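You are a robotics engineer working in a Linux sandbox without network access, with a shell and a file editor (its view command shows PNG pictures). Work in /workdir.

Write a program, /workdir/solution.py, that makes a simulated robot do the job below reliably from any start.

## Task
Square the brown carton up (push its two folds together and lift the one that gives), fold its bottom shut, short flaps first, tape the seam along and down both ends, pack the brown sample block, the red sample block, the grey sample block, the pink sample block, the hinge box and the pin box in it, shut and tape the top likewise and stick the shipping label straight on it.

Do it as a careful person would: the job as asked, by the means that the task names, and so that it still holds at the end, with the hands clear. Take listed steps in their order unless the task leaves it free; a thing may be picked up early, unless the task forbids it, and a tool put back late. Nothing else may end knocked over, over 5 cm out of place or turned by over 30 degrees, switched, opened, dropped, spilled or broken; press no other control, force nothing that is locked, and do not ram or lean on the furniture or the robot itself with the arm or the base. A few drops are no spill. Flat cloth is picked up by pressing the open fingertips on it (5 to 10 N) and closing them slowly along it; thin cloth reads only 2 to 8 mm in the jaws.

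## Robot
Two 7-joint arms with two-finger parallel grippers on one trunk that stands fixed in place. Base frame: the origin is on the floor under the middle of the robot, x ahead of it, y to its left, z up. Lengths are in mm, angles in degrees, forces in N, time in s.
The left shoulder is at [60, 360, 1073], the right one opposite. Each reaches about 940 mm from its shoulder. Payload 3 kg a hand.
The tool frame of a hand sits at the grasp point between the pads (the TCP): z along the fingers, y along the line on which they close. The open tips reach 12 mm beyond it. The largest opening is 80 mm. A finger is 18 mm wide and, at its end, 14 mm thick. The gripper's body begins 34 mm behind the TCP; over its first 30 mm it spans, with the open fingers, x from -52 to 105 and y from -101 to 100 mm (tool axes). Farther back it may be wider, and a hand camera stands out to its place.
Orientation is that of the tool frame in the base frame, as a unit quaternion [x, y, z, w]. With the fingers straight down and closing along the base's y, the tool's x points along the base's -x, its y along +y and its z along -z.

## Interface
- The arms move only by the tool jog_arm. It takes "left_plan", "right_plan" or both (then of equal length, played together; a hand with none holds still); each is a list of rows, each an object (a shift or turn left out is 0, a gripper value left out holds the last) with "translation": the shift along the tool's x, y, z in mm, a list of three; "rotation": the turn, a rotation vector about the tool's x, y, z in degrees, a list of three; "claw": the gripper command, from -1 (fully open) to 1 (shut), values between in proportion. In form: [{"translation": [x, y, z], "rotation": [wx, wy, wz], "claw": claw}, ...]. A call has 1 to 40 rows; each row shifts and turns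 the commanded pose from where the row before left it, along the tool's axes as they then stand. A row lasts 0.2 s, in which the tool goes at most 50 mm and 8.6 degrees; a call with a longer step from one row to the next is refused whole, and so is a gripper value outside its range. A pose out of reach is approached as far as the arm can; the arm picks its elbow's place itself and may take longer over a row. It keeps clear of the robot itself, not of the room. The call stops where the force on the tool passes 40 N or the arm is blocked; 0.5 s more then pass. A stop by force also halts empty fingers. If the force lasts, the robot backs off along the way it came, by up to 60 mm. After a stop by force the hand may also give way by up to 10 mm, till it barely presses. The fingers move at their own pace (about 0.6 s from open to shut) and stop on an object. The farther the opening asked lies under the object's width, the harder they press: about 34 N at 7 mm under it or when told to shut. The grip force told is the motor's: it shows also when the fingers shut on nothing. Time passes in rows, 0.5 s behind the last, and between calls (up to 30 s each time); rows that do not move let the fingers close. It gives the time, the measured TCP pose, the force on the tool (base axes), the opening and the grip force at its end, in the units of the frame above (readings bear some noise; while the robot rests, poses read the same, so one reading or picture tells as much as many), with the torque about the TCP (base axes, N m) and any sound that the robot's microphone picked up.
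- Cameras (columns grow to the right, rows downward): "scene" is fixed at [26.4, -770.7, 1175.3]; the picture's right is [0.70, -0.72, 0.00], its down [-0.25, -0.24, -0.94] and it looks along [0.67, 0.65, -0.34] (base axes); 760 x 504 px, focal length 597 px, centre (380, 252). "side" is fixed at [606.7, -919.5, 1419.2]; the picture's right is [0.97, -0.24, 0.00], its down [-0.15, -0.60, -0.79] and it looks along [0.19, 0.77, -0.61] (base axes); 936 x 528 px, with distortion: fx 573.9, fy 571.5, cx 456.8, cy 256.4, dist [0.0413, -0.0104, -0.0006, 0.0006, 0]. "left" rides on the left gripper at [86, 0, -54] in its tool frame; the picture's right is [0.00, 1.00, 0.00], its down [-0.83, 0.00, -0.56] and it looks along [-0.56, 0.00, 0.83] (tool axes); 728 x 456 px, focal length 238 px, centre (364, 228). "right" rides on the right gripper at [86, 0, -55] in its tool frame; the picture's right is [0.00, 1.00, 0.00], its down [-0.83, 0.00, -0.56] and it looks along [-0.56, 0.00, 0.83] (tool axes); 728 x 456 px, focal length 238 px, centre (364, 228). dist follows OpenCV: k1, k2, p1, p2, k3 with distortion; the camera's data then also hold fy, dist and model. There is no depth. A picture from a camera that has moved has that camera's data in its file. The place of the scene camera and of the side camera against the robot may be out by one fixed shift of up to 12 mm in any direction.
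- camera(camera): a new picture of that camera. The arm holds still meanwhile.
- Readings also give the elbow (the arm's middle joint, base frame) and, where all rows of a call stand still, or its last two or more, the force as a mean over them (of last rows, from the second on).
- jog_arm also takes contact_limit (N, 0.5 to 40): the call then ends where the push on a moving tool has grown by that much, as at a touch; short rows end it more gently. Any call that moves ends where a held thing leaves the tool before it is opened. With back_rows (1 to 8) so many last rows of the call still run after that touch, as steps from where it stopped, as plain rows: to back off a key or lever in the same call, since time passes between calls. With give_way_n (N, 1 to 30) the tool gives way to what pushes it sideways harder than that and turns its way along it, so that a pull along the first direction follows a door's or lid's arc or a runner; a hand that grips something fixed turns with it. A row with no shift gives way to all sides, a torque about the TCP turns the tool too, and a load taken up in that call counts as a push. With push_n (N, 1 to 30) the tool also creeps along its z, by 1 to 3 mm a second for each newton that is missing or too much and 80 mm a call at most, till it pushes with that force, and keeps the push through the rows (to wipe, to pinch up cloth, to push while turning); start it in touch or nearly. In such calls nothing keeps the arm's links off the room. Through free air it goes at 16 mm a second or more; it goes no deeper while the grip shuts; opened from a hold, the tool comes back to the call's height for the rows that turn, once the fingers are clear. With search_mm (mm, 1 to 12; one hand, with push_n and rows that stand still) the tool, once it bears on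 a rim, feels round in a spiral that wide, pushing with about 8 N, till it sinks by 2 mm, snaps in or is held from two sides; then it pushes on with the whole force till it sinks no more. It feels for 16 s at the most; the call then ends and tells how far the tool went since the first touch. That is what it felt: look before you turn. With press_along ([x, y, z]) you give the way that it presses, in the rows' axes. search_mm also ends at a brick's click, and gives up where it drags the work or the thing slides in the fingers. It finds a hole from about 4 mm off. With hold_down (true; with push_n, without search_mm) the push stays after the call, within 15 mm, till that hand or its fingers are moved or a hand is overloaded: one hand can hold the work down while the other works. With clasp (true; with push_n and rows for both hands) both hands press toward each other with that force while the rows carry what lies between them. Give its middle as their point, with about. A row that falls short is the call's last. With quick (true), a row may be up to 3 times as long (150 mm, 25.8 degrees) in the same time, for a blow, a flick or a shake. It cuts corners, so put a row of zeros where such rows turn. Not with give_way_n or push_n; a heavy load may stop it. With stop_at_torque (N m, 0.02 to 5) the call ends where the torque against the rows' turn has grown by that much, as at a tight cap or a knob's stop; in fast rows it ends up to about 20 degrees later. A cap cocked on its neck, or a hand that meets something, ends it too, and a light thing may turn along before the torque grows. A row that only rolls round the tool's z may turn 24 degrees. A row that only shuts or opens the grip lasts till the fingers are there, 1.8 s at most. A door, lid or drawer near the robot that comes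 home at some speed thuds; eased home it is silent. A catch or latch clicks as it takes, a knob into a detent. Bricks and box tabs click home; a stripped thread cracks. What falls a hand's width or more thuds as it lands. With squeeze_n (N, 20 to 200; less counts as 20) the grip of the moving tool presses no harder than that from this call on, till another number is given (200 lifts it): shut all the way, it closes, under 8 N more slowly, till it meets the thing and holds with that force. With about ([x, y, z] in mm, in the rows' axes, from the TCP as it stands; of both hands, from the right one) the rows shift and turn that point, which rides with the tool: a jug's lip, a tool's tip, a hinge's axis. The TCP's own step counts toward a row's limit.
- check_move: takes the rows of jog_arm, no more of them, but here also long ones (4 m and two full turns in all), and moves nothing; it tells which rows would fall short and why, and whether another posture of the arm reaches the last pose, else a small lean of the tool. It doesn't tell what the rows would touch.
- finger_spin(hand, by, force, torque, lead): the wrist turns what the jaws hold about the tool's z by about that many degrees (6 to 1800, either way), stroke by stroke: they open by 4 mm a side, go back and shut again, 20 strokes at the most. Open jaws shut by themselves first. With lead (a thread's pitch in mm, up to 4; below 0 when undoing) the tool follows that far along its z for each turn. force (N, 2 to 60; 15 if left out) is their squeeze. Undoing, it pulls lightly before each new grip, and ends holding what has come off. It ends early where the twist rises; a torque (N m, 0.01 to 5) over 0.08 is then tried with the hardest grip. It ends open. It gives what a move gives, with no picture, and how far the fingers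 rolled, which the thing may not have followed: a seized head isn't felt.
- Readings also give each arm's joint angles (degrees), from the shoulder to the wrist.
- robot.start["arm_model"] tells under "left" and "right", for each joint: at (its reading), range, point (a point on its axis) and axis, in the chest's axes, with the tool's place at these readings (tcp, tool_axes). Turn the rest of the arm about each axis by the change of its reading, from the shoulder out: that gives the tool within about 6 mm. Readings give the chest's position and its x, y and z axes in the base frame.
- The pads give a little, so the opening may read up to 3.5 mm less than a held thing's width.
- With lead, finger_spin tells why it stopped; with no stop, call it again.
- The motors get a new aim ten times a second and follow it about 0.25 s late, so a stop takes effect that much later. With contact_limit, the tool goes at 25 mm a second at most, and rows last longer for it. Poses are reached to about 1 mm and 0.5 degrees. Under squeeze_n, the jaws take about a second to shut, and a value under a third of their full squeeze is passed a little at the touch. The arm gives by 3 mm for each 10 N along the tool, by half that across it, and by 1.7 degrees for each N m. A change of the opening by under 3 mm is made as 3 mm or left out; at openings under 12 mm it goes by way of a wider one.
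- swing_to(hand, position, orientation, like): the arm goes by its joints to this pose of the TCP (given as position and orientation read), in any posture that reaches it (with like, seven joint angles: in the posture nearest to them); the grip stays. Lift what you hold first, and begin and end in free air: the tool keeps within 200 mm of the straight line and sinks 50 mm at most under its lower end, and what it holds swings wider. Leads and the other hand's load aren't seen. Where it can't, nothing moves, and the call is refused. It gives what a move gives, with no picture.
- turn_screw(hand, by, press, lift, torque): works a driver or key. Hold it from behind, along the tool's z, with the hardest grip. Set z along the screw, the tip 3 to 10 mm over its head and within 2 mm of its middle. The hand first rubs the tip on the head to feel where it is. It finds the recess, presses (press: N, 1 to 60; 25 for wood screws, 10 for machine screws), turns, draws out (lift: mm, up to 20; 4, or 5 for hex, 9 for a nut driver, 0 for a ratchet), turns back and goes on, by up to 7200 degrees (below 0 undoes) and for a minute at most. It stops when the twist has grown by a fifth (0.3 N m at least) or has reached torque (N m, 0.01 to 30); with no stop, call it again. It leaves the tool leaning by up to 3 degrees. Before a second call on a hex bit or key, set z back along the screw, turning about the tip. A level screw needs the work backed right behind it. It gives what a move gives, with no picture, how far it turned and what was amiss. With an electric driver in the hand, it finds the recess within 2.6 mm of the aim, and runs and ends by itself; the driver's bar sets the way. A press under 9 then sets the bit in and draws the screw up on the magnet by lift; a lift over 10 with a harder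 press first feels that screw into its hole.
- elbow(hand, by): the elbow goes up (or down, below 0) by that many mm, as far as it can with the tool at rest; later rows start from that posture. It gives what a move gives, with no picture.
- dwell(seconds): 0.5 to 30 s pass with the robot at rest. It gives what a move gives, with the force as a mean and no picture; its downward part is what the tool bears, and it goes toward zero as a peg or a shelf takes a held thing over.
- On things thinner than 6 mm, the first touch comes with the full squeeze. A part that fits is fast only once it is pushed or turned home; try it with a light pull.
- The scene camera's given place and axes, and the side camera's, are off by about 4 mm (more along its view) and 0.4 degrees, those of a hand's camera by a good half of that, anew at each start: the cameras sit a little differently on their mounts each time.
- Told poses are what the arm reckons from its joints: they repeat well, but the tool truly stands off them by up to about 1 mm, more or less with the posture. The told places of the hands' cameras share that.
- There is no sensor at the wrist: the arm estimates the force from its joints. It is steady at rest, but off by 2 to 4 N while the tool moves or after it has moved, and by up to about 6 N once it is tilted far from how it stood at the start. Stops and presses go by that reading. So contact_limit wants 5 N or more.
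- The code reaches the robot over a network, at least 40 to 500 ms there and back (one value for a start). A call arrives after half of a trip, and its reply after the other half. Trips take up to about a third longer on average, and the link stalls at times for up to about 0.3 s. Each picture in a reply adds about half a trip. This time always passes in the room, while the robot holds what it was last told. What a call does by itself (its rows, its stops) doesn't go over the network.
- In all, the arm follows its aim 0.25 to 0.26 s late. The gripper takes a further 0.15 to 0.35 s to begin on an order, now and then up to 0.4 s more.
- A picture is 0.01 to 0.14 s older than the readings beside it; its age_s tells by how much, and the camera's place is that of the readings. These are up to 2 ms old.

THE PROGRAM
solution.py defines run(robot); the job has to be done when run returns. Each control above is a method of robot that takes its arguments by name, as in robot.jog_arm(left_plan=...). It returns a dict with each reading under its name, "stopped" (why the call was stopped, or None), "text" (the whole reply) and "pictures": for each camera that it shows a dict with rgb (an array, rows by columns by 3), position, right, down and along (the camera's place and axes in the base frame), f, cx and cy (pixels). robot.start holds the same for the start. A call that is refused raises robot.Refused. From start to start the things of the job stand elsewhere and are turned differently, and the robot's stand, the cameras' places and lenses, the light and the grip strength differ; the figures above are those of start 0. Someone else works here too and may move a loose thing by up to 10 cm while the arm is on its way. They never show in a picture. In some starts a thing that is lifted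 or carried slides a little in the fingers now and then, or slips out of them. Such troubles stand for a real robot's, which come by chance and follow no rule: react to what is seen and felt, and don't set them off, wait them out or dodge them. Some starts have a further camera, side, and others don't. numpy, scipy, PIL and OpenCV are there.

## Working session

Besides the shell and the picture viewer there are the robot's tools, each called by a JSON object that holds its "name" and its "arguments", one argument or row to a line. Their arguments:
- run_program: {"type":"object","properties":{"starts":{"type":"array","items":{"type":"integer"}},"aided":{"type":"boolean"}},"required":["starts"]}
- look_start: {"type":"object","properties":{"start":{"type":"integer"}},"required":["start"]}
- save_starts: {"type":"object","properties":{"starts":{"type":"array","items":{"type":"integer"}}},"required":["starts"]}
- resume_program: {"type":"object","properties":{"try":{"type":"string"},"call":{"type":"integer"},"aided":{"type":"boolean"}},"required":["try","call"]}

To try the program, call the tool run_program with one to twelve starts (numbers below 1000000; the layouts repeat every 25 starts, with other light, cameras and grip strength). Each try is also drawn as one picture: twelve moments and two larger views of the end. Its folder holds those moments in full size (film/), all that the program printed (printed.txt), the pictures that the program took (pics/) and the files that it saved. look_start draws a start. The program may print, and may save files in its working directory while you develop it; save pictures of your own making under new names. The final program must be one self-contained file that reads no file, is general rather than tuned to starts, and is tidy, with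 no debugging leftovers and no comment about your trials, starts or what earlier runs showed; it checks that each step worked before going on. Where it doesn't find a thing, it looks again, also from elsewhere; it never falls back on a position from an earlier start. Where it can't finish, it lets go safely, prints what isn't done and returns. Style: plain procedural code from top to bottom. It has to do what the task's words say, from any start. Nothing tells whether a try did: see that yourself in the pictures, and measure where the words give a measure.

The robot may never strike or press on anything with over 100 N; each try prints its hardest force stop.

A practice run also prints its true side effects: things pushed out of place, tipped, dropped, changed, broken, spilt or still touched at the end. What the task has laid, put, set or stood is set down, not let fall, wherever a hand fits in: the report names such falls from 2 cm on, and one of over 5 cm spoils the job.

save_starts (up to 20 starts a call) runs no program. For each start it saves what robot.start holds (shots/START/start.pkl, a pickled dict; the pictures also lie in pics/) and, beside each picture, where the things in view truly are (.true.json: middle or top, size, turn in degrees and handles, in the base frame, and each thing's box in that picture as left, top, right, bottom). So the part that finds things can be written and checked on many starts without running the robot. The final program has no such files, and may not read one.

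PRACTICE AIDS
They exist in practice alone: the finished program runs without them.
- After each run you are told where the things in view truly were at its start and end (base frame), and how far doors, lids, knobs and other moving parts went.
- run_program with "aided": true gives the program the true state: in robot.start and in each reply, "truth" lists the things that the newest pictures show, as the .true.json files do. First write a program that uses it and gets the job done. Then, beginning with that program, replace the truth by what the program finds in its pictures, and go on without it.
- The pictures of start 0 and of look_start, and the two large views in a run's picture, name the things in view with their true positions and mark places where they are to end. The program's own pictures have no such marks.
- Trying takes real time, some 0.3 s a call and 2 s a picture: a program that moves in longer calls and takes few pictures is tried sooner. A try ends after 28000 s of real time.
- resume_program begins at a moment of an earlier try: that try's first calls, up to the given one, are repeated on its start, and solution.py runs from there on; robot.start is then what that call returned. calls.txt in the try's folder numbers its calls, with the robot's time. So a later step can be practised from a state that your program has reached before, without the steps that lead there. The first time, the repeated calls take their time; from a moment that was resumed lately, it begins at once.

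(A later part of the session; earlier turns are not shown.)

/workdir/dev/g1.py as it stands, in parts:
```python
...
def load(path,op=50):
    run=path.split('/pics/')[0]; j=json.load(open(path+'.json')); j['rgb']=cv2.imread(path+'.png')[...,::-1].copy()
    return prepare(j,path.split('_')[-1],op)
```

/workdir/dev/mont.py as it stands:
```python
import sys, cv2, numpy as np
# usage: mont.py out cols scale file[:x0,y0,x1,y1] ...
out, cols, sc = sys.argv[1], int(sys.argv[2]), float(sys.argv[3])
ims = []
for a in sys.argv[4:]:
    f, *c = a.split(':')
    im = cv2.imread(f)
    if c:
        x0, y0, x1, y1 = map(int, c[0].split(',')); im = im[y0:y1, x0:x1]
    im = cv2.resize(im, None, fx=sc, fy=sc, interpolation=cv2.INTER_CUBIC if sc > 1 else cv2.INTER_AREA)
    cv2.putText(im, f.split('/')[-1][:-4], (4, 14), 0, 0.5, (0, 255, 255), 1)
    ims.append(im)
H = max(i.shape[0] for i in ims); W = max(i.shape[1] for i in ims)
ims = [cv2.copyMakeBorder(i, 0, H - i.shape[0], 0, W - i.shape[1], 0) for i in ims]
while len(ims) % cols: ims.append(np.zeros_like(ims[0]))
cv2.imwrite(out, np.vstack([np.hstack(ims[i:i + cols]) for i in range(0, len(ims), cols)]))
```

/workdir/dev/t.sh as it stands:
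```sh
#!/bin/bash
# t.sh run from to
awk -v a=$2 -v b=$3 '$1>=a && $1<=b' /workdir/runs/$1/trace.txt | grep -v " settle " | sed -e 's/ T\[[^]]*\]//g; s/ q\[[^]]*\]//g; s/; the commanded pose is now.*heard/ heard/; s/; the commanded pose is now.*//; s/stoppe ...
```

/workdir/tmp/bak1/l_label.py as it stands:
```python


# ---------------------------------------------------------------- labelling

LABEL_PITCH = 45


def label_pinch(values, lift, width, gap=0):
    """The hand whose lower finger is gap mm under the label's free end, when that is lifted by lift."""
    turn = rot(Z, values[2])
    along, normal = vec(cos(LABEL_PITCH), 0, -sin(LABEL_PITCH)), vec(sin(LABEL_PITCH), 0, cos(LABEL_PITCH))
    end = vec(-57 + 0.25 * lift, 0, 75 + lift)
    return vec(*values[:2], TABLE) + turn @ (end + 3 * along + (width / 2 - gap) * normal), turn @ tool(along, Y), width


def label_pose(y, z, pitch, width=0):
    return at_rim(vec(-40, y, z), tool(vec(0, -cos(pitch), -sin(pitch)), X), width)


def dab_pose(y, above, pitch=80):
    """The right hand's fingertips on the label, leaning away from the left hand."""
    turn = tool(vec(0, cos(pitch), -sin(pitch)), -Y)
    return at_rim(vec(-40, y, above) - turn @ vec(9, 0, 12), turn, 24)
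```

```bash
cd /workdir
bash dev/t.sh 105_start206 449 560 150 | grep -v " roll \|find_carton"; echo; bash dev/t.sh 105_start219 415 455 150
```

```text
450 842.3 hold_flaps_shut [643, -172, 979] F[-1.1, -1.1, -1.0] o36.0 | [679, -366, 974] F[-1.0, -0.8, 0.6] o0.0  
452 845.6 hold_flaps_shut [636, -177, 911] F[0.6, 0.3, 0.4] o36.0 | [687, -359, 906] F[-0.6, -0.6, 0.0] o0.0  
453 848.7 hold_flaps_shut [717, -330, 859] F[-4.3, -2.9, 14.2] o0.0  
454 851.9 hold_flaps_shut [617, -196, 859] F[-5.4, 0.5, 15.8] o35.5  
455 854.3 hold_flaps_shut [745, -358, 962] F[0.0, -0.7, -0.5] o0.0  
456 856.4 hold_flaps_shut [682, -435, 1045] F[-0.5, 0.8, -1.2] o0.0  
459 862.4 find_gun [670, -761, 919] F[0.2, 0.3, 0.3] o50.2  
461 864.2 close_on_gun [701, -762, 850] F[-0.9, 0.5, -0.4] o50.2  
462 865.2 close_on_gun [702, -761, 806] F[0.5, -0.5, 0.4] o50.2  
463 867.2 close_on_gun [701, -761, 770] F[-0.1, 0.3, -0.2] o50.2  
464 869.0 close_on_gun [702, -761, 770] F[-0.2, 0.3, -0.1] o22.0  
466 877.9 carry_gun [703, -592, 934] F[-0.4, 0.3, -5.2] o22.0  
467 880.1 carry_gun [721, -580, 974] F[0.2, -0.5, -4.0] o22.0  
469 885.0 carry_gun [758, -380, 1061] F[0.2, 0.3, -2.9] o22.0  
471 888.2 feel_gun_length [758, -380, 1030] F[1.2, 1.5, -0.6] o22.0  13 (right hand): TOUCH; the 
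472 889.2 feel_gun_length [618, -196, 858] F[-6.6, 1.4, 19.0] o36.0  
473 890.6 feel_gun_length [757, -380, 1050] F[0.5, 0.9, -4.4] o22.0  
487 922.4 steady_carton [709, -149, 891] F[0.9, -1.9, -2.2] o0.0  
488 923.5 steady_carton [690, -172, 869] F[1.0, -2.5, 0.0] o0.0  
490 925.8 steady_carton [688, -172, 860] F[-1.9, -0.9, 12.3] o0.0  
506 962.0 draw_back [708, -150, 893] F[-0.1, -3.0, -2.5] o0.0  
507 965.2 draw_back [662, 102, 1034] F[1.1, -3.7, -2.6] o0.0  
508 966.9 lift_gun_off [496, -94, 957] F[1.2, 0.5, -3.5] o22.5  
509 972.5 lift_gun_off [757, -319, 1108] F[-0.8, -0.1, -2.9] o22.0  
510 980.7 carry_gun [698, -601, 910] F[0.5, -0.3, -0.1] o0.0  39 (right hand): the force on the tool passed its limit at 44 N (the readin heard: thud
511 982.0 let_gun_go [697, -602, 910] F[0.6, 0.3, 0.0] o50.5  
512 983.4 back_off [662, 102, 1080] F[1.6, -3.3, -2.7] o0.0  
513 986.0 back_off [696, -602, 1080] F[-0.4, -0.5, -0.5] o50.5  
518 996.7 hold_flaps_shut [624, -193, 938] F[1.1, -1.0, -0.7] o36.0 | [727, -323, 937] F[0.0, 0.3, 0.2] o0.0  
520 1000.1 hold_flaps_shut [624, -192, 865] F[-0.1, -2.8, 0.0] o36.0 | [729, -322, 864] F[0.0, 0.4, 1.9] o0.0  
521 1002.3 hold_flaps_shut [729, -321, 860] F[-4.4, 0.5, 13.9] o0.0  
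522 1004.4 hold_flaps_shut [624, -192, 859] F[-3.6, 3.5, 17.0] o36.0  
523 1006.8 hold_flaps_shut [758, -349, 962] F[0.3, 0.0, 0.0] o0.0  
524 1008.7 hold_flaps_shut [698, -428, 1045] F[-0.9, 0.0, -0.6] o0.0  
527 1013.3 back_off [625, -192, 1080] F[-1.2, -1.9, -0.7] o36.0  
528 1014.5 back_off [698, -428, 1081] F[0.5, -0.1, -0.8] o0.0  
533 1022.8 hold_flaps_shut [623, -192, 938] F[-0.3, -3.0, 0.1] o36.0 | [728, -323, 936] F[0.9, -0.6, 2.0] o0.0  
535 1026.0 hold_flaps_shut [624, -194, 865] F[0.5, -2.1, 0.4] o36.0 | [729, -322, 864] F[0.1, 0.2, 1.7] o0.0  
536 1028.2 hold_flaps_shut [729, -322, 860] F[-4.2, -0.1, 14.4] o0.0  
537 1030.3 hold_flaps_shut [623, -194, 859] F[-5.3, 4.8, 15.8] o36.0  
538 1032.7 hold_flaps_shut [758, -350, 962] F[-0.5, 0.6, 0.4] o0.0  
539 1035.2 hold_flaps_shut [699, -430, 1045] F[0.1, 0.6, 0.5] o0.0  
542 1039.5 back_off [623, -194, 1082] F[0.1, -1.5, -1.7] o36.0  
543 1041.5 back_off [699, -430, 1080] F[1.4, 0.2, 0.5] o0.0  
548 1048.5 hold_flaps_shut [624, -193, 938] F[-1.0, -2.2, -0.1] o36.0 | [729, -323, 936] F[-0.8, -1.2, -0.3] o0.0  
550 1051.8 hold_flaps_shut [624, -193, 865] F[-1.0, -0.9, 0.0] o36.0 | [728, -321, 863] F[1.1, 1.0, 0.7] o0.0  
551 1053.9 hold_flaps_shut [728, -322, 859] F[-5.2, 0.8, 14.3] o0.0  
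552 1056.1 hold_flaps_shut [623, -193, 859] F[-5.3, 4.5, 15.3] o36.0  
553 1058.5 hold_flaps_shut [758, -348, 961] F[0.6, 0.2, 1.1] o0.0  
554 1061.0 hold_flaps_shut [701, -428, 1045] F[0.9, -0.6, -0.1] o0.0  
557 1065.2 back_off [625, -192, 1081] F[-0.7, -2.2, -2.4] o36.0  
558 1067.2 back_off [701, -428, 1081] F[-0.5, -0.3, -0.2] o0.0  

416 821.7 find_gun [664, -762, 919] F[0.5, 2.9, 2.1] o50.1  
418 823.5 close_on_gun [696, -763, 851] F[-0.3, 2.2, 2.2] o50.1  
419 824.5 close_on_gun [696, -763, 806] F[-0.7, 1.4, 2.2] o50.1  
420 826.5 close_on_gun [695, -763, 771] F[0.4, 2.1, 1.9] o50.1  
421 828.2 close_on_gun [695, -762, 771] F[0.4, 1.7, 2.6] o22.1  
423 834.6 carry_gun [671, -613, 818] F[0.2, 2.3, 1.8] o0.0  26 (right hand): LEFT
424 835.8 carry_gun [616, -199, 859] F[-3.4, 4.0, 20.5] o36.1  
425 837.2 let_gun_go [671, -613, 818] F[-0.2, 2.6, 2.1] o49.7  
426 838.4 let_gun_go [670, -612, 890] F[-0.1, 1.6, 0.4] o49.7  
427 841.6 find_gun [659, -760, 920] F[-0.1, 2.3, 1.6] o49.7  
429 844.0 find_gun [698, -554, 920] F[0.1, 2.2, 1.3] o49.7  
431 847.6 close_on_gun [664, -615, 852] F[-0.8, 1.7, 1.9] o49.7  
432 848.6 close_on_gun [664, -615, 806] F[-0.4, 1.7, 2.0] o49.7  
433 851.4 close_on_gun [664, -616, 772] F[0.1, 1.8, 1.2] o49.7  
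434 853.1 close_on_gun [663, -615, 772] F[-1.0, 2.3, 1.6] o22.1  
436 859.5 carry_gun [720, -580, 976] F[0.7, 1.5, -2.5] o22.1  
438 861.9 carry_gun [720, -580, 1078] F[1.1, 2.3, 2.8] o0.0  7 (right hand): LEFT heard: thud
439 863.1 carry_gun [617, -199, 859] F[-3.4, 3.9, 20.8] o35.9  
440 866.9 lift_gun_off [781, -344, 1110] F[0.3, 2.5, 2.5] o0.0  
441 868.1 let_gun_go [781, -344, 1110] F[0.1, 2.8, 2.5] o50.4  
442 874.8 find_gun [661, -760, 921] F[0.7, 1.5, 2.2] o50.4  
444 878.5 find_gun [796, -496, 921] F[0.6, 1.7, 2.1] o50.4  
446 885.3 close_on_gun [839, -480, 851] F[-0.3, 1.4, 2.5] o50.4  
447 886.3 close_on_gun [839, -480, 806] F[-0.4, 2.0, 2.1] o50.4  
448 888.3 close_on_gun [839, -480, 771] F[-0.9, 0.6, 1.8] o50.4  
449 890.0 close_on_gun [839, -480, 771] F[-0.2, 0.7, 1.1] o22.1  
451 893.8 carry_gun [739, -559, 771] F[0.3, 1.8, 1.1] o22.1  right hand out of reach, approached as far as the arm can: row 14 (row 14: joint 7 at its
452 897.1 draw_back [566, -156, 958] F[1.5, -2.2, -0.8] o36.1  
453 900.1 draw_back [661, 99, 1028] F[1.3, -2.6, -0.3] o0.0  
454 901.7 carry_gun [739, -559, 771] F[-0.1, 2.4, -1.0] o22.1  right hand out of reach, approached as far as the arm can: row 1 (row 1: joint 7 at its
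```

View /workdir/runs/105_start206/film.png

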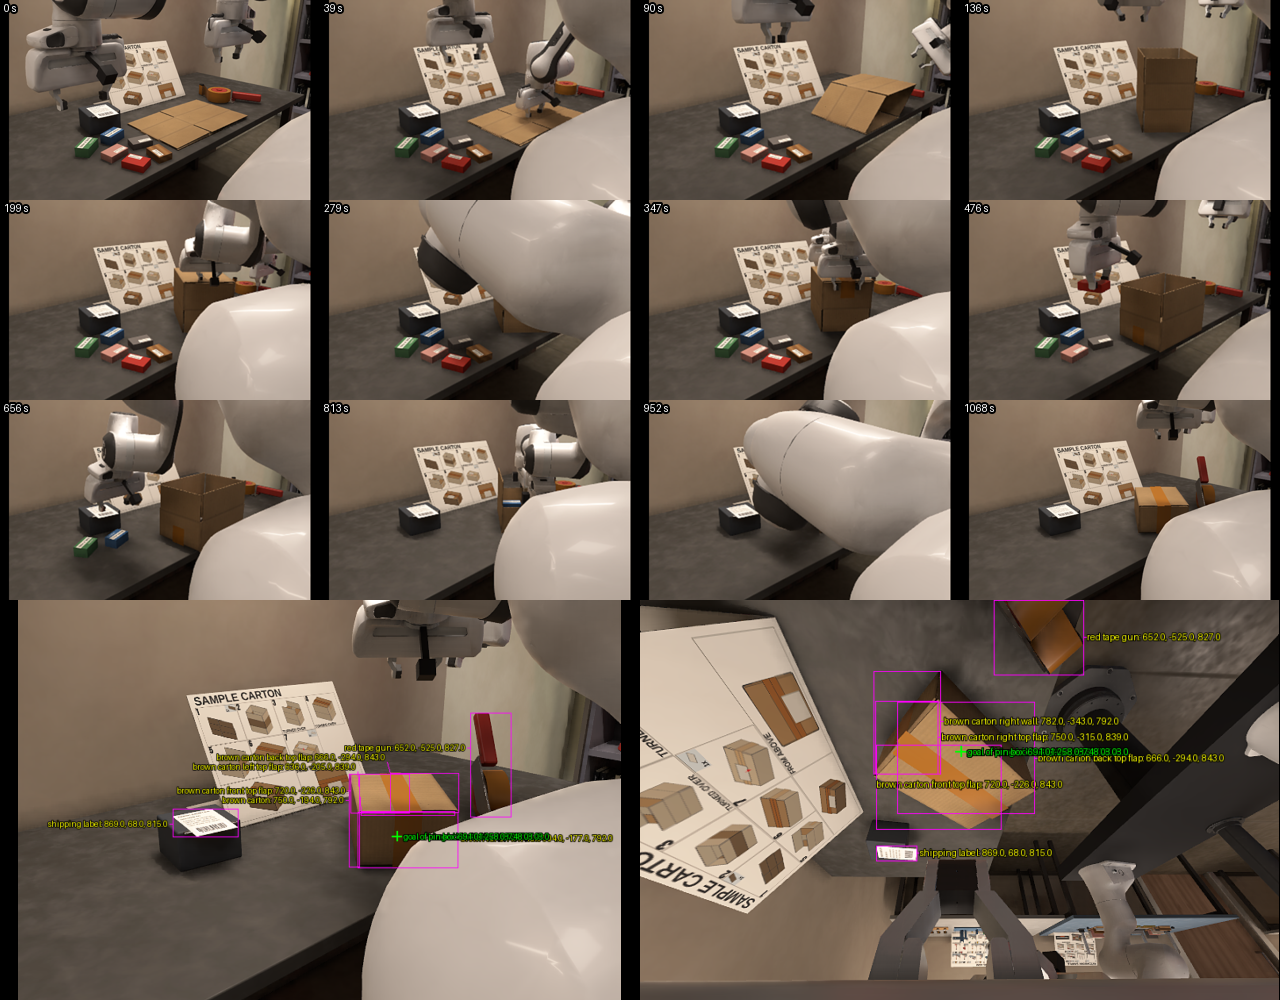

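```bash
cd /workdir && ls runs/105_start206/*.pkl | tail -12 | tr '\n' ' '; python3 - <<'E'
import pickle,glob,numpy as np,cv2
np.set_printoptions(precision=1,suppress=True)
fs=sorted(glob.glob('/workdir/runs/105_start206/carton*.pkl'))[-7:]
for f in fs:
    d=pickle.load(open(f,'rb')); print(f[-7:-4], d['guess'][:4], d['v'][:4], round(d['q'],2))
print(d['truth']['red tape gun'])
d=pickle.load(open(fs[-1],'rb')); e=pickle.load(open(fs[-2],'rb'))
cv2.imwrite('/workdir/tmp/m.png', np.vstack([np.hstack([p['rgb'][...,::-1] for p in k['pics']]) for k in (d,e)]))
E
sed -n '/^def see_carton/,/^def gun_shape/p' src/c_see.py; sed -n '/^def see_gun/,/^def /p' src/c_see.py
```

```text
runs/105_start206/state_fold_long_flaps.pkl runs/105_start206/state_fold_long_flaps2.pkl runs/105_start206/state_fold_short_flaps.pkl runs/105_start206/state_fold_short_flaps2.pkl runs/105_start206/state_open_carton.pkl runs/105_start206/state_pack_items.pkl runs/105_start206/state_park_gun.pkl runs/105_start206/state_square_carton.pkl runs/105_start206/state_stand_carton.pkl runs/105_start206/state_survey.pkl runs/105_start206/state_tape_seam.pkl runs/105_start206/state_turn_carton_over.pkl 458 [ 684.5 -263.1   44.3   92.5] [ 691.4 -260.9   49.1   91.7] 0.57
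517 [ 691.4 -260.9   49.1   91.7] [ 693.2 -257.2   46.9   93.2] 0.82
526 [ 693.2 -257.2   46.9   93.2] [ 693.9 -258.8   48.1   91.7] 0.5
532 [ 693.2 -257.2   46.9   93.2] [ 693.1 -257.7   47.2   92.7] 0.82
541 [ 693.1 -257.7   47.2   92.7] [ 694.3 -259.5   48.2   91.6] 0.49
547 [ 693.1 -257.7   47.2   92.7] [ 693.5 -257.4   47.2   92.7] 0.85
556 [ 693.5 -257.4   47.2   92.7] [ 694.1 -259.7   47.6   91.7] 0.48
{'name': 'red tape gun', 'centre': [652.0, -525.0, 827.0], 'size': [307.0, 125.0, 58.0], 'yaw': 139.0, 'tilt': 90, 'foot_top_z': [671.0, 983.0], 'handles': [[689.0, -557.0, 908.0]], 'at': 1044.9}
def see_carton(pics, guess, upper, lower, lying=False):
    """Fits the opened carton: x, y, yaw, shear and the angles of its upper flaps."""
    def refine(values, blurs):
        return fit(lambda values: carton_shape(values, lower, lying), values, (10, 10, 4, 6, 6, 6, 6, 6), views, blurs)

    views = [(pic, colour_mask(pic, "brown")) for pic in pics]
    rough, _ = fit(lambda place: carton_shape([*place, guess[3], *upper], lower, lying), guess[:3], (20, 20, 8), views, (32, 16, 8))
    values, quality = refine([*rough, guess[3], *upper], (8, 4, 2, 1))
    if upper[2] > upper[0]:
        for short_flaps in ((0, 90), (90, 0), (0, 0)):
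            other, other_quality = refine([*values[:6], *short_flaps], (2,))
            if other_quality > quality + 0.02:
                values, quality = other, other_quality
    return values, quality
def see_gun(pic):
    """Finds the tape gun: x, y, yaw and posture."""
    mask = colour_mask(pic, "red")
    area = (500, 1000, -1000, -380)
    red = from_above(pic, (2 * mask - 1) * pic["free"], TABLE + 45, area, 4)
    tape = from_above(pic, (2 * colour_mask(pic, "brown") - 1) * pic["free"], TABLE + 80, area, 4)
    handle = [(1.5, -62, 62, -11, 11), (-1.5, -80, 62, -35, 35)]
    patterns = {ON_PLATE: [(red, handle + [(1, 104, 156, 1, 53)])],
                ON_BACK: [(red, handle + [(0.5, 112, 148, -60, -40), (-0.5, 104, 156, -30, 10)])],
                ON_ROLL: [(red, handle), (tape, [(0.9, 90, 160, -18, 18)])]}
    found = [(None, 0)]
    for posture, layers in patterns.items():
        score, *guess = search(layers, area, 4, range(-174, 181, 6))
        if score > 1.5:
            values, quality = fit(lambda values: gun_shape(values, posture), guess, (8, 8, 4), [(pic, mask)], (4, 2, 1))
            found.append((vec(*values, posture), quality))
    return max(found, key=lambda candidate: candidate[1])


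def feeder_shape(values):
```

View /workdir/tmp/m.png

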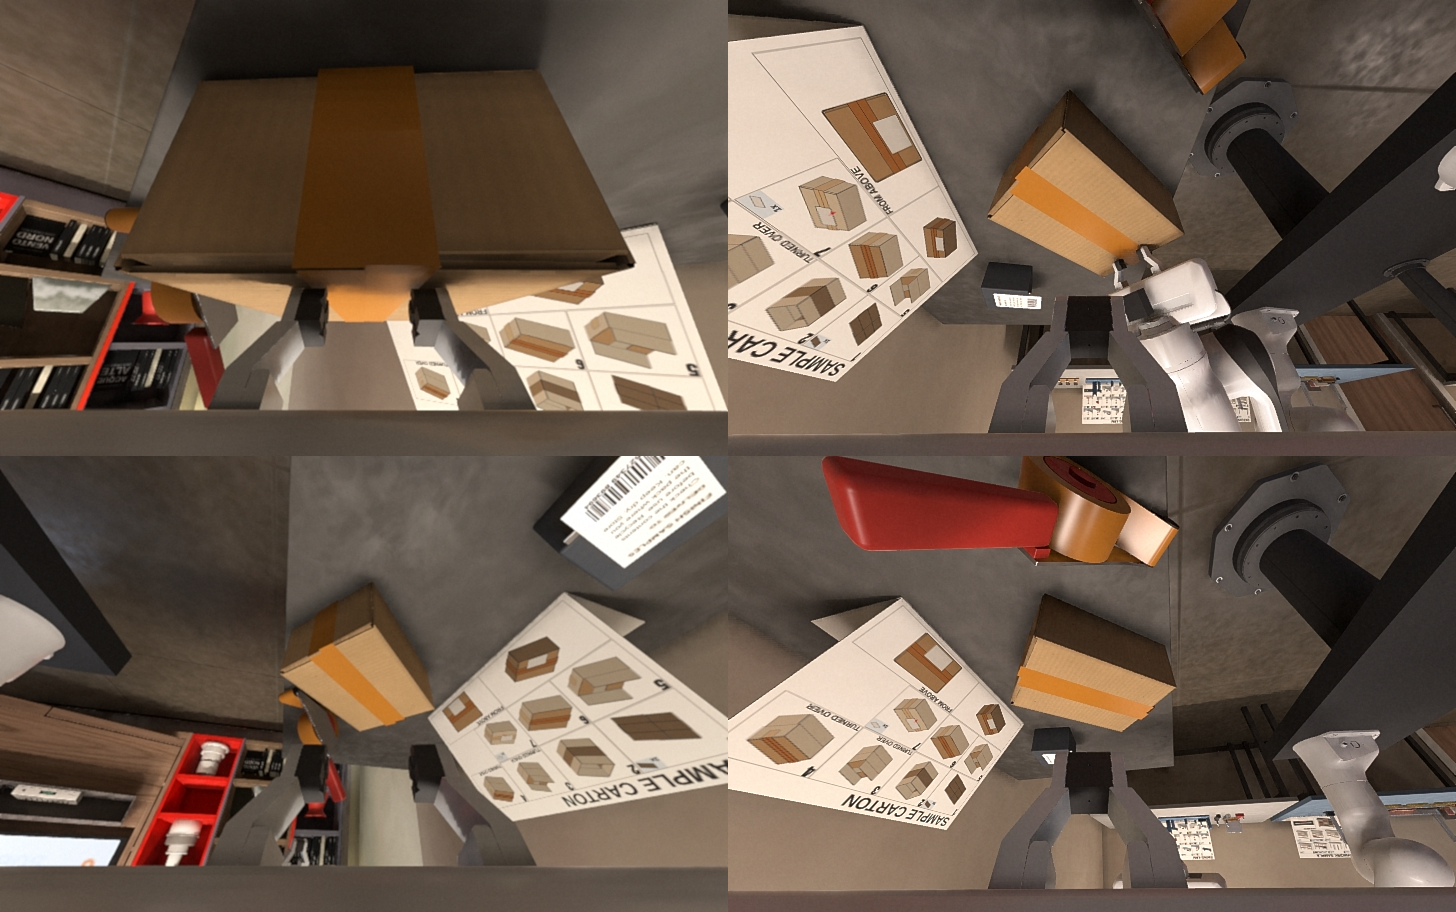

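```bash
cd /workdir && sed -n 1,175p src/c_see.py; python3 - <<'E'
import pickle,glob,numpy as np
qs=[]
for run in glob.glob('/workdir/runs/105_*')+glob.glob('/workdir/runs/098_*'):
    L=[l.split() for l in open(run+'/trace.txt')]
    ks={int(w[0]) for w in L if w[2]=='hold_flaps_shut'}
    for f in glob.glob(run+'/carton*.pkl'):
        if int(f[-7:-4])-2 in ks:
            d=pickle.load(open(f,'rb')); qs.append((round(d['q'],2), round(float(np.linalg.norm(d['v'][:2]-d['guess'][:2]))), round(float(d['v'][2]-d['guess'][2]))))
print(sorted(qs))
E
```

```text
# ---------------------------------------------------------------- seeing

AXES = ("right", "down", "along")
MOUNT = {"position": vec(85.6, 0, -54), "right": Y, "down": vec(-0.827, 0, -0.562), "along": vec(-0.562, 0, 0.827)}


def project(pic, points):
    rays = np.asarray(points, float) - pic["position"]
    depth = np.maximum(rays @ pic["along"], 5.0)
    column = pic["cx"] + pic["f"] * (rays @ pic["right"]) / depth
    row = pic["cy"] + pic["f"] * (rays @ pic["down"]) / depth
    return np.stack([column, row], -1) - 0.5


def silhouette(pic, parts, window=None, zoom=1.0):
    """The picture of some convex parts, as a mask over a window (left, top, width, height)."""
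    left, top, width, height = window or (0, 0) + pic["rgb"].shape[1::-1]
    mask = np.zeros((round(height * zoom), round(width * zoom)), np.uint8)
    for part in parts:
        corners = (np.clip(project(pic, part), -2000, 3000) - (left, top) + 0.5) * zoom - 0.5
        cv2.fillConvexPoly(mask, cv2.convexHull(np.round(corners * 16).astype(np.int32)), 255, cv2.LINE_8, 4)
    return mask


def from_above(pic, image, z, area, step):
    """The image laid onto the level plane z; rows run along x and columns along y."""
    xs, ys = np.meshgrid(np.arange(area[0], area[1], step), np.arange(area[2], area[3], step), indexing="ij")
    pixels = project(pic, np.stack([xs, ys, np.full(xs.shape, z)], -1)).astype(np.float32)
    return cv2.remap(image, pixels[..., 0], pixels[..., 1], cv2.INTER_LINEAR)


def prepare(pic, hand, opening):
    """Adds to a hand's picture which pixels are free of the hand, and its colours against the table's."""
    pic = dict(pic, **{key: np.array(pic[key], float) for key in MOUNT})
    turn = np.column_stack([pic[key] for key in AXES]) @ np.array([MOUNT[key] for key in AXES])
    pic["position"] += turn @ state.get((hand, "mount error"), np.zeros(3))
    parts = [cuboid((-32, -101, -45), (32, 101, -32))]
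    for s in (1, -1):
        parts.append(cuboid((-11, s * (opening / 2 - 3), -14), (11, s * (opening / 2 + 17), 14)))
        parts.append(cuboid((-12, s * (opening / 2 - 3), -36), (12, s * (opening / 2 + 30), -10)))
    pic["free"] = (silhouette(dict(pic, **MOUNT), parts) == 0).astype(np.float32)
    logs = np.log(cv2.GaussianBlur(pic["rgb"].astype(np.float32), (0, 0), 0.6) + 4)
    if (hand, "grey") not in state:
        area = (TABLE_FRONT + 10, 880, -800, 300)
        samples = from_above(pic, logs, TABLE, area, 4)[from_above(pic, pic["free"], TABLE, area, 4) > 0.99]
        state[hand, "grey"] = np.median(samples[np.ptp(samples, axis=1) < 0.35], axis=0)
    logs = logs - state[hand, "grey"]
    unclipped = ramp(pic["rgb"].min(-1).astype(np.float32), 250, 200)
    pic["red"], pic["blue"] = ((logs[..., k] - logs[..., 1]) * unclipped for k in (0, 2))
    pic["light"] = logs.mean(-1)
    return pic


def mount_error(pics):
    """How far a camera sits off its mount, from where the black pads of the open fingers show in its pictures."""
    def pads(shift):
        return [cuboid((-8.2, s * 39.9, -3.7), (8.2, s * 49.0, 11.1)) - shift for s in (1, -1)]

    light = np.max([pic["light"] for pic in pics], axis=0)
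    pic = dict(pics[0], free=np.ones_like(light), **MOUNT)
    black = np.percentile(light[silhouette(pic, pads(0)) > 0], 40)
    shift, quality = fit(pads, (0, 0, 0), (5, 5, 5), [(pic, ramp(light, black + 0.5, black + 0.2))], (8, 4, 2))
    return shift if quality > 0.6 else np.zeros(3)


def ramp(values, zero, one):
    return np.clip((values - zero) / (one - zero), 0, 1).astype(np.float32)


def colour_mask(pic, colour):
    """How much each pixel looks like that colour, from 0 to 1."""
    red, blue, light = pic["red"], pic["blue"], pic["light"]
    glaring = ramp(pic["rgb"][..., 0].astype(np.float32), 200, 225)
    if colour == "brown":
        tinted = ramp(red - blue, 0.2, 0.42) * ramp(blue, -0.08, -0.18) * ramp(red, -0.05, 0.05)
        return np.maximum(tinted, glaring * ramp(blue, -0.04, -0.09)) * ramp(red + blue, 0.45, 0.25)
    if colour == "red":
        return ramp(red, 0.25, 0.5) * ramp(red + blue, 0.2, 0.4)
    if colour == "pink":
        tinted = ramp(red + blue, 0.03, 0.12) * ramp(red, 0.03, 0.1) * ramp(blue, -0.25, -0.15)
        return np.maximum(tinted, glaring * ramp(blue, -0.08, -0.04)) * ramp(red, 0.55, 0.4)
    if colour == "blue":
        return ramp(blue - red, 0.25, 0.5) * ramp(blue, 0.0, 0.15)
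    if colour == "green":
        return ramp(-red - blue, 0.2, 0.45)
    small = cv2.resize(light, None, fx=0.25, fy=0.25, interpolation=cv2.INTER_AREA)
    around = cv2.medianBlur(np.uint8(np.clip(128 + 50 * small, 0, 255)), 55)
    lighter = light - cv2.resize((around.astype(np.float32) - 128) / 50, light.shape[::-1])
    clipped = ramp(pic["rgb"].min(-1).astype(np.float32), 215, 240)
    return ramp(np.hypot(red, blue), 0.2, 0.1) * np.maximum(ramp(lighter, 0.5, 0.8), clipped)


def fit(shape, guess, spread, views, blurs=(8, 4, 2, 1)):
    """Bends the parameters of shape till its silhouette covers the masks of views, [(picture, mask), ...].

    Gives the parameters, and the share of the outline that the masks bear out.
    """
    guess, spread = np.array(guess, float), np.array(spread, float)
    values = guess.copy()
    for blur in blurs:
        zoom, frames = min(1.0, 2.0 / blur), []
        for pic, mask in views:
            corners = project(pic, np.vstack(shape(values)))
            low = np.clip(corners.min(0) - 5 * blur - 10, 0, np.subtract(mask.shape[::-1], 32)).astype(int)
            size = (np.clip(corners.max(0) + 5 * blur + 10, low + 32, mask.shape[::-1]).astype(int) - low) // 16 * 16
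            crop = np.s_[low[1]:low[1] + size[1], low[0]:low[0] + size[0]]
            seen, free = (cv2.resize(image[crop], None, fx=zoom, fy=zoom, interpolation=cv2.INTER_AREA)
                          for image in (mask, pic["free"]))
            frames.append((pic, (*low, *size), seen, free))

        def misses(trial):
            parts, out = shape(trial), []
            for pic, window, seen, free in frames:
                drawn = cv2.resize(silhouette(pic, parts, window, 3 * zoom), seen.shape[::-1], interpolation=cv2.INTER_AREA)
                out.append(cv2.GaussianBlur((drawn / np.float32(255) - seen) * free, (0, 0), blur * zoom).ravel())
            return np.concatenate(out)

        size = 0.05 * blur
        for _ in range(8):
            slopes = np.array([misses(values + d) - misses(values - d) for d in np.diag(spread * size)]) / (2 * size)
            weight = 0.5 * np.eye(len(values))
            change = np.linalg.solve(slopes @ slopes.T + weight, weight @ ((guess - values) / spread) - slopes @ misses(values))
            values += change * spread
            if np.abs(change).max() < 0.01 * blur:
                break
    good = total = 0
    for pic, mask in views:
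        drawn = cv2.blur(silhouette(pic, shape(values)), (7, 7))
        for band, wanted in (((drawn > 190) & (drawn < 255), mask > 0.5), ((drawn > 0) & (drawn < 65), mask < 0.5)):
            good += (band * wanted * pic["free"]).sum()
            total += (band * pic["free"]).sum()
    return values, 2 * good / max(total, 60) - 1


def search(layers, area, step, yaws):
    """Where a pattern of rectangles fits best: (score, x, y, yaw).

    layers pairs each picture from above with its rectangles (weight, x0, x1, y0, y1).
    """
    reach = max(np.hypot(np.abs(box[1:3]).max(), np.abs(box[3:]).max()) for _, boxes in layers for box in boxes)
    half = int(reach / step) + 1
    xs, ys = np.mgrid[-half:half + 1, -half:half + 1] * step
    best = (-9.0, 0, 0, 0)
    for yaw in yaws:
        u, v = xs * cos(yaw) + ys * sin(yaw), ys * cos(yaw) - xs * sin(yaw)
        score = 0
        for image, boxes in layers:
            kernel = np.zeros(u.shape, np.float32)
            for weight, x0, x1, y0, y1 in boxes:
                inside = ramp(np.minimum(u - x0, x1 - u), -step / 2, step / 2) * ramp(np.minimum(v - y0, y1 - v), -step / 2, step / 2)
                kernel += weight * inside / inside.sum()
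            score = score + cv2.filter2D(image, -1, kernel, borderType=cv2.BORDER_CONSTANT)
        i, j = np.unravel_index(score.argmax(), score.shape)
        best = max(best, (float(score[i, j]), area[0] + i * step, area[2] + j * step, yaw))
    return best


# ---------------------------------------------------------------- the things of the job

BLOCK, SMALL_BOX = (70, 48, 22), (72, 45, 32)
ITEMS = {"brown sample block": ("brown", BLOCK), "red sample block": ("red", BLOCK),
         "grey sample block": ("grey", BLOCK), "pink sample block": ("pink", BLOCK),
         "hinge box": ("blue", SMALL_BOX), "pin box": ("green", SMALL_BOX)}
ON_PLATE, ON_BACK, ON_ROLL = range(3)


def flat_shape(values):
    """The flat carton by the middle of its outline; its folds run along its x."""
    return placed([cuboid((-50.5, -204.5, 9), (50.5, 204.5, 11)), cuboid((-135.5, -201, 9), (135.5, 201, 11))], *values)


def see_flat_carton(pic):
    mask = colour_mask(pic, "brown")
    area = (470, 1000, -800, 150)
[(np.float32(0.48), 2, 0), (np.float32(0.49), 2, 1), (np.float32(0.5), 2, 1), (np.float32(0.57), 7, 5), (np.float32(0.59), 7, 5), (np.float32(0.62), 3, 2), (np.float32(0.63), 5, 4), (np.float32(0.64), 5, 3), (np.float32(0.65), 3, 3), (np.float32(0.65), 6, 3), (np.float32(0.66), 4, 2), (np.float32(0.68), 7, 4), (np.float32(0.68), 8, 5), (np.float32(0.68), 11, 5), (np.float32(0.69), 4, 4), (np.float32(0.69), 5, 4), (np.float32(0.69), 6, 2), (np.float32(0.7), 3, 3), (np.float32(0.7), 6, 3), (np.float32(0.7), 7, 3), (np.float32(0.7), 10, 5), (np.float32(0.71), 5, 2), (np.float32(0.71), 6, 1), (np.float32(0.71), 6, 2), (np.float32(0.71), 8, 5), (np.float32(0.71), 9, 5), (np.float32(0.72), 1, 4), (np.float32(0.72), 3, 3), (np.float32(0.72), 6, 3), (np.float32(0.72), 8, 4), (np.float32(0.74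), 4, 1), (np.float32(0.74), 6, 4), (np.float32(0.74), 8, 2), (np.float32(0.75), 3, 2), (np.float32(0.75), 6, 3), (np.float32(0.75), 8, 3), (np.float32(0.76), 4, 3), (np.float32(0.76), 7, 3), (np.float32(0.76), 7, 4), (np.float32(0.77), 6, 3), (np.float32(0.77), 6, 3), (np.float32(0.78), 5, 4), (np.float32(0.78), 6, 3), (np.float32(0.78), 6, 4), (np.float32(0.79), 5, 2), (np.float32(0.79), 5, 2), (np.float32(0.79), 5, 3), (np.float32(0.79), 6, 3), (np.float32(0.8), 5, 3), (np.float32(0.81), 1, 5)]
```

```bash
cd /workdir && bash dev/t.sh 105_start222 505 551 150 | grep -v find_carton; cat src/l_label.py | sed -n 50,111p
```

```text
505 1120.7 take_label [817, 26, 844] F[0.2, -2.3, 0.0] o0.5  
506 1121.7 take_label [817, 26, 843] F[-0.3, -2.1, -0.1] o0.5  
507 1124.7 take_label [768, 26, 993] F[-0.6, -3.1, 1.9] o0.5  
509 1128.5 lay_label [589, -335, 984] F[-0.4, -3.4, -0.7] o0.5  
510 1132.7 lay_label [668, -446, 970] F[1.6, 0.9, 1.5] o23.9  
513 1139.3 lay_label [569, -307, 872] F[0.1, -4.0, 1.8] o0.5  
514 1142.1 lay_label [616, -372, 871] F[1.1, 0.0, 1.3] o23.9  
515 1144.1 lay_label [616, -372, 860] F[2.6, -0.7, 2.3] o23.9  6 (right hand): TOUCH; the  
516 1145.1 lay_label [616, -372, 860] F[-0.6, -0.6, 9.4] o24.2  
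517 1146.6 lay_label [569, -306, 877] F[-2.4, -3.3, 0.5] o12.4  
518 1150.0 lay_label [546, -274, 877] F[-0.7, -3.0, -0.3] o12.4  
519 1152.0 lay_label [529, -250, 1004] F[-0.7, -2.7, -0.6] o12.4  
520 1154.2 lay_label [627, -388, 1020] F[2.0, 0.5, 0.4] o23.9  
524 1163.7 press_label [560, 150, 1100] F[-1.2, -0.5, 1.4] o12.4 | [616, -372, 977] F[2.7, 0.7, 1.7] o23.9  
525 1165.5 press_label [616, -372, 872] F[2.9, 1.1, 1.6] o23.9  
527 1169.1 press_label [616, -372, 859] F[4.5, 0.0, 0.0] o23.9  7 (right hand): TOUCH; the  
528 1178.0 press_label [581, -322, 865] F[2.2, 0.5, -1.6] o23.9  
529 1181.3 press_label [567, -302, 859] F[2.3, -1.0, 1.6] o23.9  13 (right hand): the force on the tool passed its limit at 40 N (the readin 
530 1182.7 back_off [559, 150, 1101] F[-0.7, -1.2, 0.1] o30.4  
531 1184.1 back_off [567, -302, 859] F[2.5, -1.1, 1.1] o29.9  
532 1187.3 back_off [566, -303, 1080] F[2.7, -0.2, -0.4] o29.9  
540 1201.3 press_label [559, 150, 1100] F[-0.6, 0.0, -0.2] o30.4 | [616, -372, 978] F[2.4, 2.0, -0.3] o23.9  
541 1203.2 press_label [617, -372, 872] F[1.9, 0.5, 2.7] o23.9  
543 1206.7 press_label [616, -372, 859] F[2.8, 0.5, 2.5] o23.9  7 (right hand): TOUCH; the  
544 1215.5 press_label [580, -323, 865] F[2.2, 1.1, 0.5] o23.9  
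545 1220.9 press_label [559, -292, 865] F[1.3, 0.8, 0.5] o23.9  
546 1222.5 press_label [559, -292, 1000] F[2.2, 0.6, 0.6] o23.9  
550 1230.5 find_gun [673, -660, 919] F[1.9, 0.7, 2.8] o49.9  
    """Lifts the label's free end on the lower finger, pinches it and draws the label off its feeder."""
    hand, other = HANDS if leeway("left", label_pinch(state["label"], 0, 40, 8)) > 20 else HANDS[::-1]
    state["label hands"] = hand, other
    travel(**{other: REST[other]})
    values = find_label(hand)
    back = rot(Z, values[2]) @ -X
    start = label_pinch(values, 0, 40, 8)
    travel(**{hand: shifted(start, 20 * back + 150 * Z, 40)})
    move(**{hand: shifted(start, 20 * back + 10 * Z)}, speed=120)
    settle(hand)
    move(**{hand: start}, speed=40)
    move(**{hand: [label_pinch(values, *step) for step in ((0, 40), (10, 36), (20, 26), (27, 12), (30, 0))]}, speed=20, squeeze_n=200)
    grip(hand, 0)
    move(**{hand: [shifted(aim(hand), 15 * back + 50 * Z), shifted(aim(hand), 50 * back + 150 * Z)]}, speed=80)
    seen, quality = see_label(look(hand))
    if quality > 0.5 and np.linalg.norm(seen[:2] - values[:2]) < 40:
        raise Trouble("the label stayed on its feeder")


def lay_label():
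    """Lays the label on the carton, and pins it with the other hand while the glued finger pulls free."""
    hand, other = state["label hands"]
    values = state["carton"]
    set_rim(values[:4] + (0, 0, 180 * (hand == "right"), 0), SHUT)
    travel(**{hand: label_pose(5, 140, 45)})
    travel(**{other: dab_pose(-LABEL_ASIDE, -130, 110, 60)})
    settle(*HANDS)
    seen, _ = see_carton([look(other)], values, SHUT, SHUT)
    if np.linalg.norm(seen[:2] - values[:2]) > 12:
        raise Trouble("the carton has been moved")
    move(**{hand: [label_pose(*step) for step in ((5, 90, 45), (12, 80, 45), (28, 58, 45), (38, 38, 47), (42, 28, 48))]}, speed=40)
    move(**{other: [dab_pose(-LABEL_ASIDE, -75, 25, 60), dab_pose(-LABEL_ASIDE, -42, 12, 60)]}, speed=80)
    move(**{other: dab_pose(-LABEL_ASIDE, -42, -6, 60)}, contact_limit=6, speed=15)
    move(**{other: shifted(aim(other), -3 * Z)})
    move(**{hand: label_pose(42, 32, 48, 12)})
    move(**{hand: label_pose(80, 32, 48)[:2]}, speed=15)
    move(**{hand: label_pose(110, 160, 48, 12)}, speed=120)
    move(**{other: dab_pose(-LABEL_ASIDE, -60, 160, 60)}, speed=120)


def find_label_on_carton():
    """Where the label lies in the frame of the carton's top, and how far it is turned against the seam."""
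    values = find_carton(state["carton"], SHUT, SHUT)
    set_rim(values, SHUT)
    area = (values[0] - 170, values[0] + 170, values[1] - 170, values[1] + 170)
    seen = best_of(lambda pic: see_label(pic, 106, area), state["views"], "the label on the carton")
    return (*(vec(*(seen[:2] - values[:2]), 0) @ state["rim"][1])[:2], wrap(seen[2] - values[2] - 90, 180))


def press_label():
    """Dabs the label down from end to end."""
    x, y, _ = find_label_on_carton()
    travel(REST["left"], dab_pose(x, y - 50, 120, 80))
    move(right=dab_pose(x, y - 50, 14, 80), speed=120)
    settle("right")
    move(right=dab_pose(x, y - 50, -6, 80), contact_limit=6, speed=15)
    top = aim("right")[0][2] - dab_pose(x, y, 0, 80)[0][2]
    move(right=[dab_pose(x, y + along, top + above, 80) for along in range(-50, 51, 14) for above in (6, -3, -3, 6)], speed=30)
    rise("right", 1000)
    x, y, turn = find_label_on_carton()
    if abs(turn) > 6 or abs(x) > 52 or abs(y) > 65:
        raise Trouble("the label does not lie straight on the carton's top")
```

```bash
cd /workdir && grep -n '"gun"\]\|gun.s place' src/*.py | grep -v "^src/e_gun"; cat src/d_survey.py | sed -n 1,91p; bash dev/t.sh 098_start212 470 530 110 | tail -32; grep -o "red tape gun middle[^;]*" runs/098_start212/*.txt | head
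```

```text
src/d_survey.py:21:    state["gun"] = best_of(see_gun, pics["right"], "the tape gun")
src/i_tape.py:166:    put_gun(GUN_PARK if lower == OPEN else state["gun's place"])

# ---------------------------------------------------------------- looking over the table

OVER_FLAPS = 990


def survey():
    """Finds how the cameras sit on their mounts, and where everything lies."""
    pics = {hand: [] for hand in HANDS}
    for left, right in (((646, 130, 1060, 0, 0), (620, -400, 1100, 0, 0)),
                        ((690, 190, 1030, 15, 15), (690, -560, 1050, 15, -15)),
                        ((670, 40, 1030, 8, -15), (690, -340, 1060, 18, 5))):
        travel(*((vec(x, y, z), rot(Z, yaw) @ rot(Y, pitch) @ DOWN, 80) for x, y, z, pitch, yaw in (left, right)))
        for hand in HANDS:
            pics[hand].append(note(state["robot"].camera(camera=hand))["pictures"][hand])
    for hand in HANDS:
        state[hand, "mount error"] = mount_error([prepare(pic, hand, 80) for pic in pics[hand]])
        pics[hand] = [prepare(pic, hand, 80) for pic in pics[hand]]
    state["label"] = best_of(see_label, pics["left"], "the label")
    state["table end"] = np.median([see_table_end(pic) for pic in pics["left"]])
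    state["gun"] = best_of(see_gun, pics["right"], "the tape gun")
    state["carton"] = best_of(see_flat_carton, pics["right"][::-1], "the carton")
    note_items(pics["left"], ITEMS)


def best_of(see, pics, what):
    """What see finds in the picture that shows it best."""
    best, best_quality = None, 0.5
    for pic in pics:
        values, quality = see(pic)
        if quality > best_quality:
            best, best_quality = values, quality
        if best_quality > 0.9:
            break
    if best is None:
        raise Trouble(what + " was not found")
    return best


def note_items(pics, names):
    """Notes where and how these items lie. It draws on further pictures only while one of them is in doubt."""
    carton = carton_shape(state["carton"], *state["shape"][1:]) if state["shape"] else flat_shape(state["carton"])
    qualities, places, sizes = dict.fromkeys(names, 0.5), {}, {}
    for pic in pics:
        for name in sorted(names, key=lambda name: ITEMS[name][0] == "grey"):
            others = [item_shape(sizes[other], places[other])[0] for other in places if other != name]
            for size in stances(name):
                if qualities[name] < 0.85:
                    place, quality = see_item(pic, name, size, carton + feeder_shape(state["label"]) + others)
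                    if quality > qualities[name]:
                        qualities[name], places[name], sizes[name] = quality, place, size
        if min(qualities.values()) >= 0.85:
            break
    for name in names:
        if name not in places:
            raise Trouble(f"the {name} was not found")
    state["items"], state["sizes"] = {name: places[name] for name in names}, sizes


def find_items():
    """Looks over the table again for the items that are still to be packed."""
    def pictures():
        for x, y, pitch, yaw in ((670, 110, 8, 0), (690, 220, 15, 15), (670, 20, 8, -15), (600, 120, 0, 0)):
            rise("left", OVER_FLAPS)
            travel(left=(vec(x, y, 1030), rot(Z, yaw) @ rot(Y, pitch) @ DOWN, 80))
            yield look("left")

    note_items(pictures(), list(state["items"]))


def find_carton(guess, upper, lower, lying=False):
    """Looks at the opened carton from both sides, and notes where it is and in what shape."""
    guesses = [vec(*guess[:4])]
    for lift, reach in ((0, 0), (70, -60), (30, 60)):
        middle, turn = carton_pose(guess, lying, lower)
        target = middle + (0 if lying else 25) * Z
        height = middle[2] + (300 if lying else 290) + lift
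        travel(*(facing(hand, vec(600 + reach, middle[1] + 330 * SIDE[hand], height), target) for hand in HANDS))
        state["views"] = [look(hand) for hand in HANDS]
        for start in guesses:
            values, quality = see_carton(state["views"], start, upper, lower, lying)
            if quality > 0.55:
                state["carton"], state["shape"] = values, (upper, lower, lying)
                return values
        guesses = [vec(*values[:2], guess[2] + yaw, guess[3]) for yaw in (0, 30, -30)]
    raise Trouble("the carton was not found")


def carton_is_at(place, slack=20):
    values = state["carton"]
    return np.linalg.norm(values[:2] - place[:2]) < slack and abs(values[2] - place[2]) < 7
484 949.3 carry_gun [692, -760, 891] F[0.6, -0.7, 0.5] o0.0  
485 950.8 let_gun_go [692, -760, 891] F[0.7, -0.6, 0.4] o50.2  
486 953.6 find_carton [625, -29, 1057] F[-0.8, -0.1, 0.9] o0.0 | [625, -499, 1058] F[-0.3, -1.6, 0.9] o50.2  
489 957.5 tape_is_whole [771, -456, 968] F[0.8, -0.5, 1.2] o50.2  
492 961.6 carry_between_hands [587, -169, 898] F[-0.3, 0.8, 1.2] o60.0 | [808, -354, 897] F[0.6, -1.2, 1.5] o6
493 964.0 carry_between_hands [586, -169, 827] F[-0.6, 0.5, 1.7] o60.0 | [808, -354, 826] F[0.6, -1.6, 2.0] o6
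495 966.9 carry_between_hands [593, -178, 830] F[-8.9, 4.1, -1.8] o60.2 | [799, -347, 833] F[8.5, -6.0, -2.6] 
496 969.0 carry_between_hands [551, -210, 830] F[-4.6, 6.5, -1.8] o60.4 | [705, -428, 834] F[8.2, -6.6, -1.9] 
497 970.6 carry_between_hands [540, -194, 827] F[0.1, -0.4, 1.6] o60.0 | [715, -442, 828] F[-0.2, 0.8, 3.1] o6
498 971.6 carry_between_hands [528, -177, 897] F[1.4, -0.1, 0.7] o60.0 | [727, -459, 898] F[0.0, -1.0, -0.7] o
499 975.0 find_carton [607, -85, 1056] F[-0.8, -1.8, 1.5] o60.0 | [608, -551, 1057] F[0.4, 0.4, 1.4] o60.2  
502 979.0 take_label [540, -600, 1101] F[1.5, -0.8, -0.2] o60.2  
503 982.9 find_label [747, 18, 978] F[-1.7, 0.2, -0.9] o80.0  
505 986.1 take_label [795, 4, 972] F[1.2, -2.0, -1.6] o40.0  
506 987.9 take_label [796, 4, 832] F[0.6, -1.7, 1.2] o40.0  
508 990.2 take_label [815, -2, 821] F[0.6, -0.4, -1.4] o40.0  
509 992.6 take_label [816, -2, 843] F[3.4, -2.0, 0.8] o0.2  
510 993.5 take_label [814, -2, 843] F[1.8, -1.7, 0.6] o0.2  
511 996.3 take_label [767, 12, 992] F[1.4, -0.9, -1.4] o0.2  
513 999.3 lay_label [590, -338, 984] F[0.7, -0.3, 0.5] o0.2  
514 1003.3 lay_label [669, -447, 970] F[0.8, -2.4, 1.7] o24.4  
517 1009.2 lay_label [571, -308, 873] F[-0.5, -1.5, 2.9] o0.2  
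518 1011.9 lay_label [618, -375, 871] F[1.8, -2.0, 2.0] o24.4  
519 1013.5 lay_label [618, -375, 860] F[-0.9, -2.1, 2.6] o24.4  5 (right hand): TOUCH; the  
520 1014.4 lay_label [618, -375, 860] F[-3.1, -1.8, 9.8] o24.6  
521 1015.7 lay_label [570, -308, 877] F[-0.4, -0.1, 0.5] o12.4  
522 1018.9 lay_label [547, -276, 877] F[1.1, -1.9, 0.2] o12.4  
523 1020.9 lay_label [530, -252, 1005] F[-1.2, -2.4, 0.4] o12.4  
524 1023.0 lay_label [629, -388, 1019] F[1.0, -2.2, 2.0] o24.4  
525 1026.5 find_carton [607, -86, 1057] F[0.4, -0.2, 0.5] o12.4 | [609, -550, 1057] F[2.1, -0.8, 1.3] o24.4  
528 1032.1 press_label [560, 150, 1100] F[0.2, -1.0, -0.7] o12.4 | [621, -374, 978] F[0.8, -0.8, 2.4] o24.4  
529 1033.7 press_label [621, -374, 872] F[-0.4, -0.6, 1.1] o24.4  
```

```bash
cd /workdir && bash dev/t.sh 098_start212 539 560 90 | head -12; ls runs/098_start212/pics/*_right.png | tail -9 | head -4 > tmp/l.txt; cat tmp/l.txt; python3 dev/mont.py tmp/m.png 2 0.8 $(cat tmp/l.txt)
```

```text
540 1060.6 find_gun [712, -654, 919] F[0.1, -1.1, 0.6] o50.2  
542 1063.7 find_gun [660, -401, 1050] F[1.2, -1.1, 0.9] o50.2  
544 1066.7 find_gun [661, -600, 1050] F[0.3, -1.4, -0.8] o50.2  
546 1069.6 find_gun [712, -653, 918] F[0.6, 0.2, 0.7] o50.2  
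548 1071.1 find_gun [712, -653, 918] F[0.6, 0.1, 0.8] o50.2  
550 1074.0 find_gun [661, -400, 1050] F[1.2, -1.8, 1.1] o50.2  
552 1076.3 find_gun [660, -600, 1050] F[3.2, -0.2, -0.1] o50.2  
554 1078.0 back_off [607, -82, 1056] F[0.0, 0.4, 2.2] o30.4  
555 1079.3 back_off [607, -83, 1080] F[0.8, -0.4, -0.5] o30.4  
556 1080.5 back_off [661, -600, 1079] F[0.2, -2.0, -0.5] o50.2  
558 1085.2 find_carton [608, -83, 1056] F[-0.5, -1.3, 1.8] o30.4 | [607, -548, 1057] F[1.4
runs/098_start212/pics/662_right.png
runs/098_start212/pics/664_right.png
runs/098_start212/pics/666_right.png
runs/098_start212/pics/668_right.png
```

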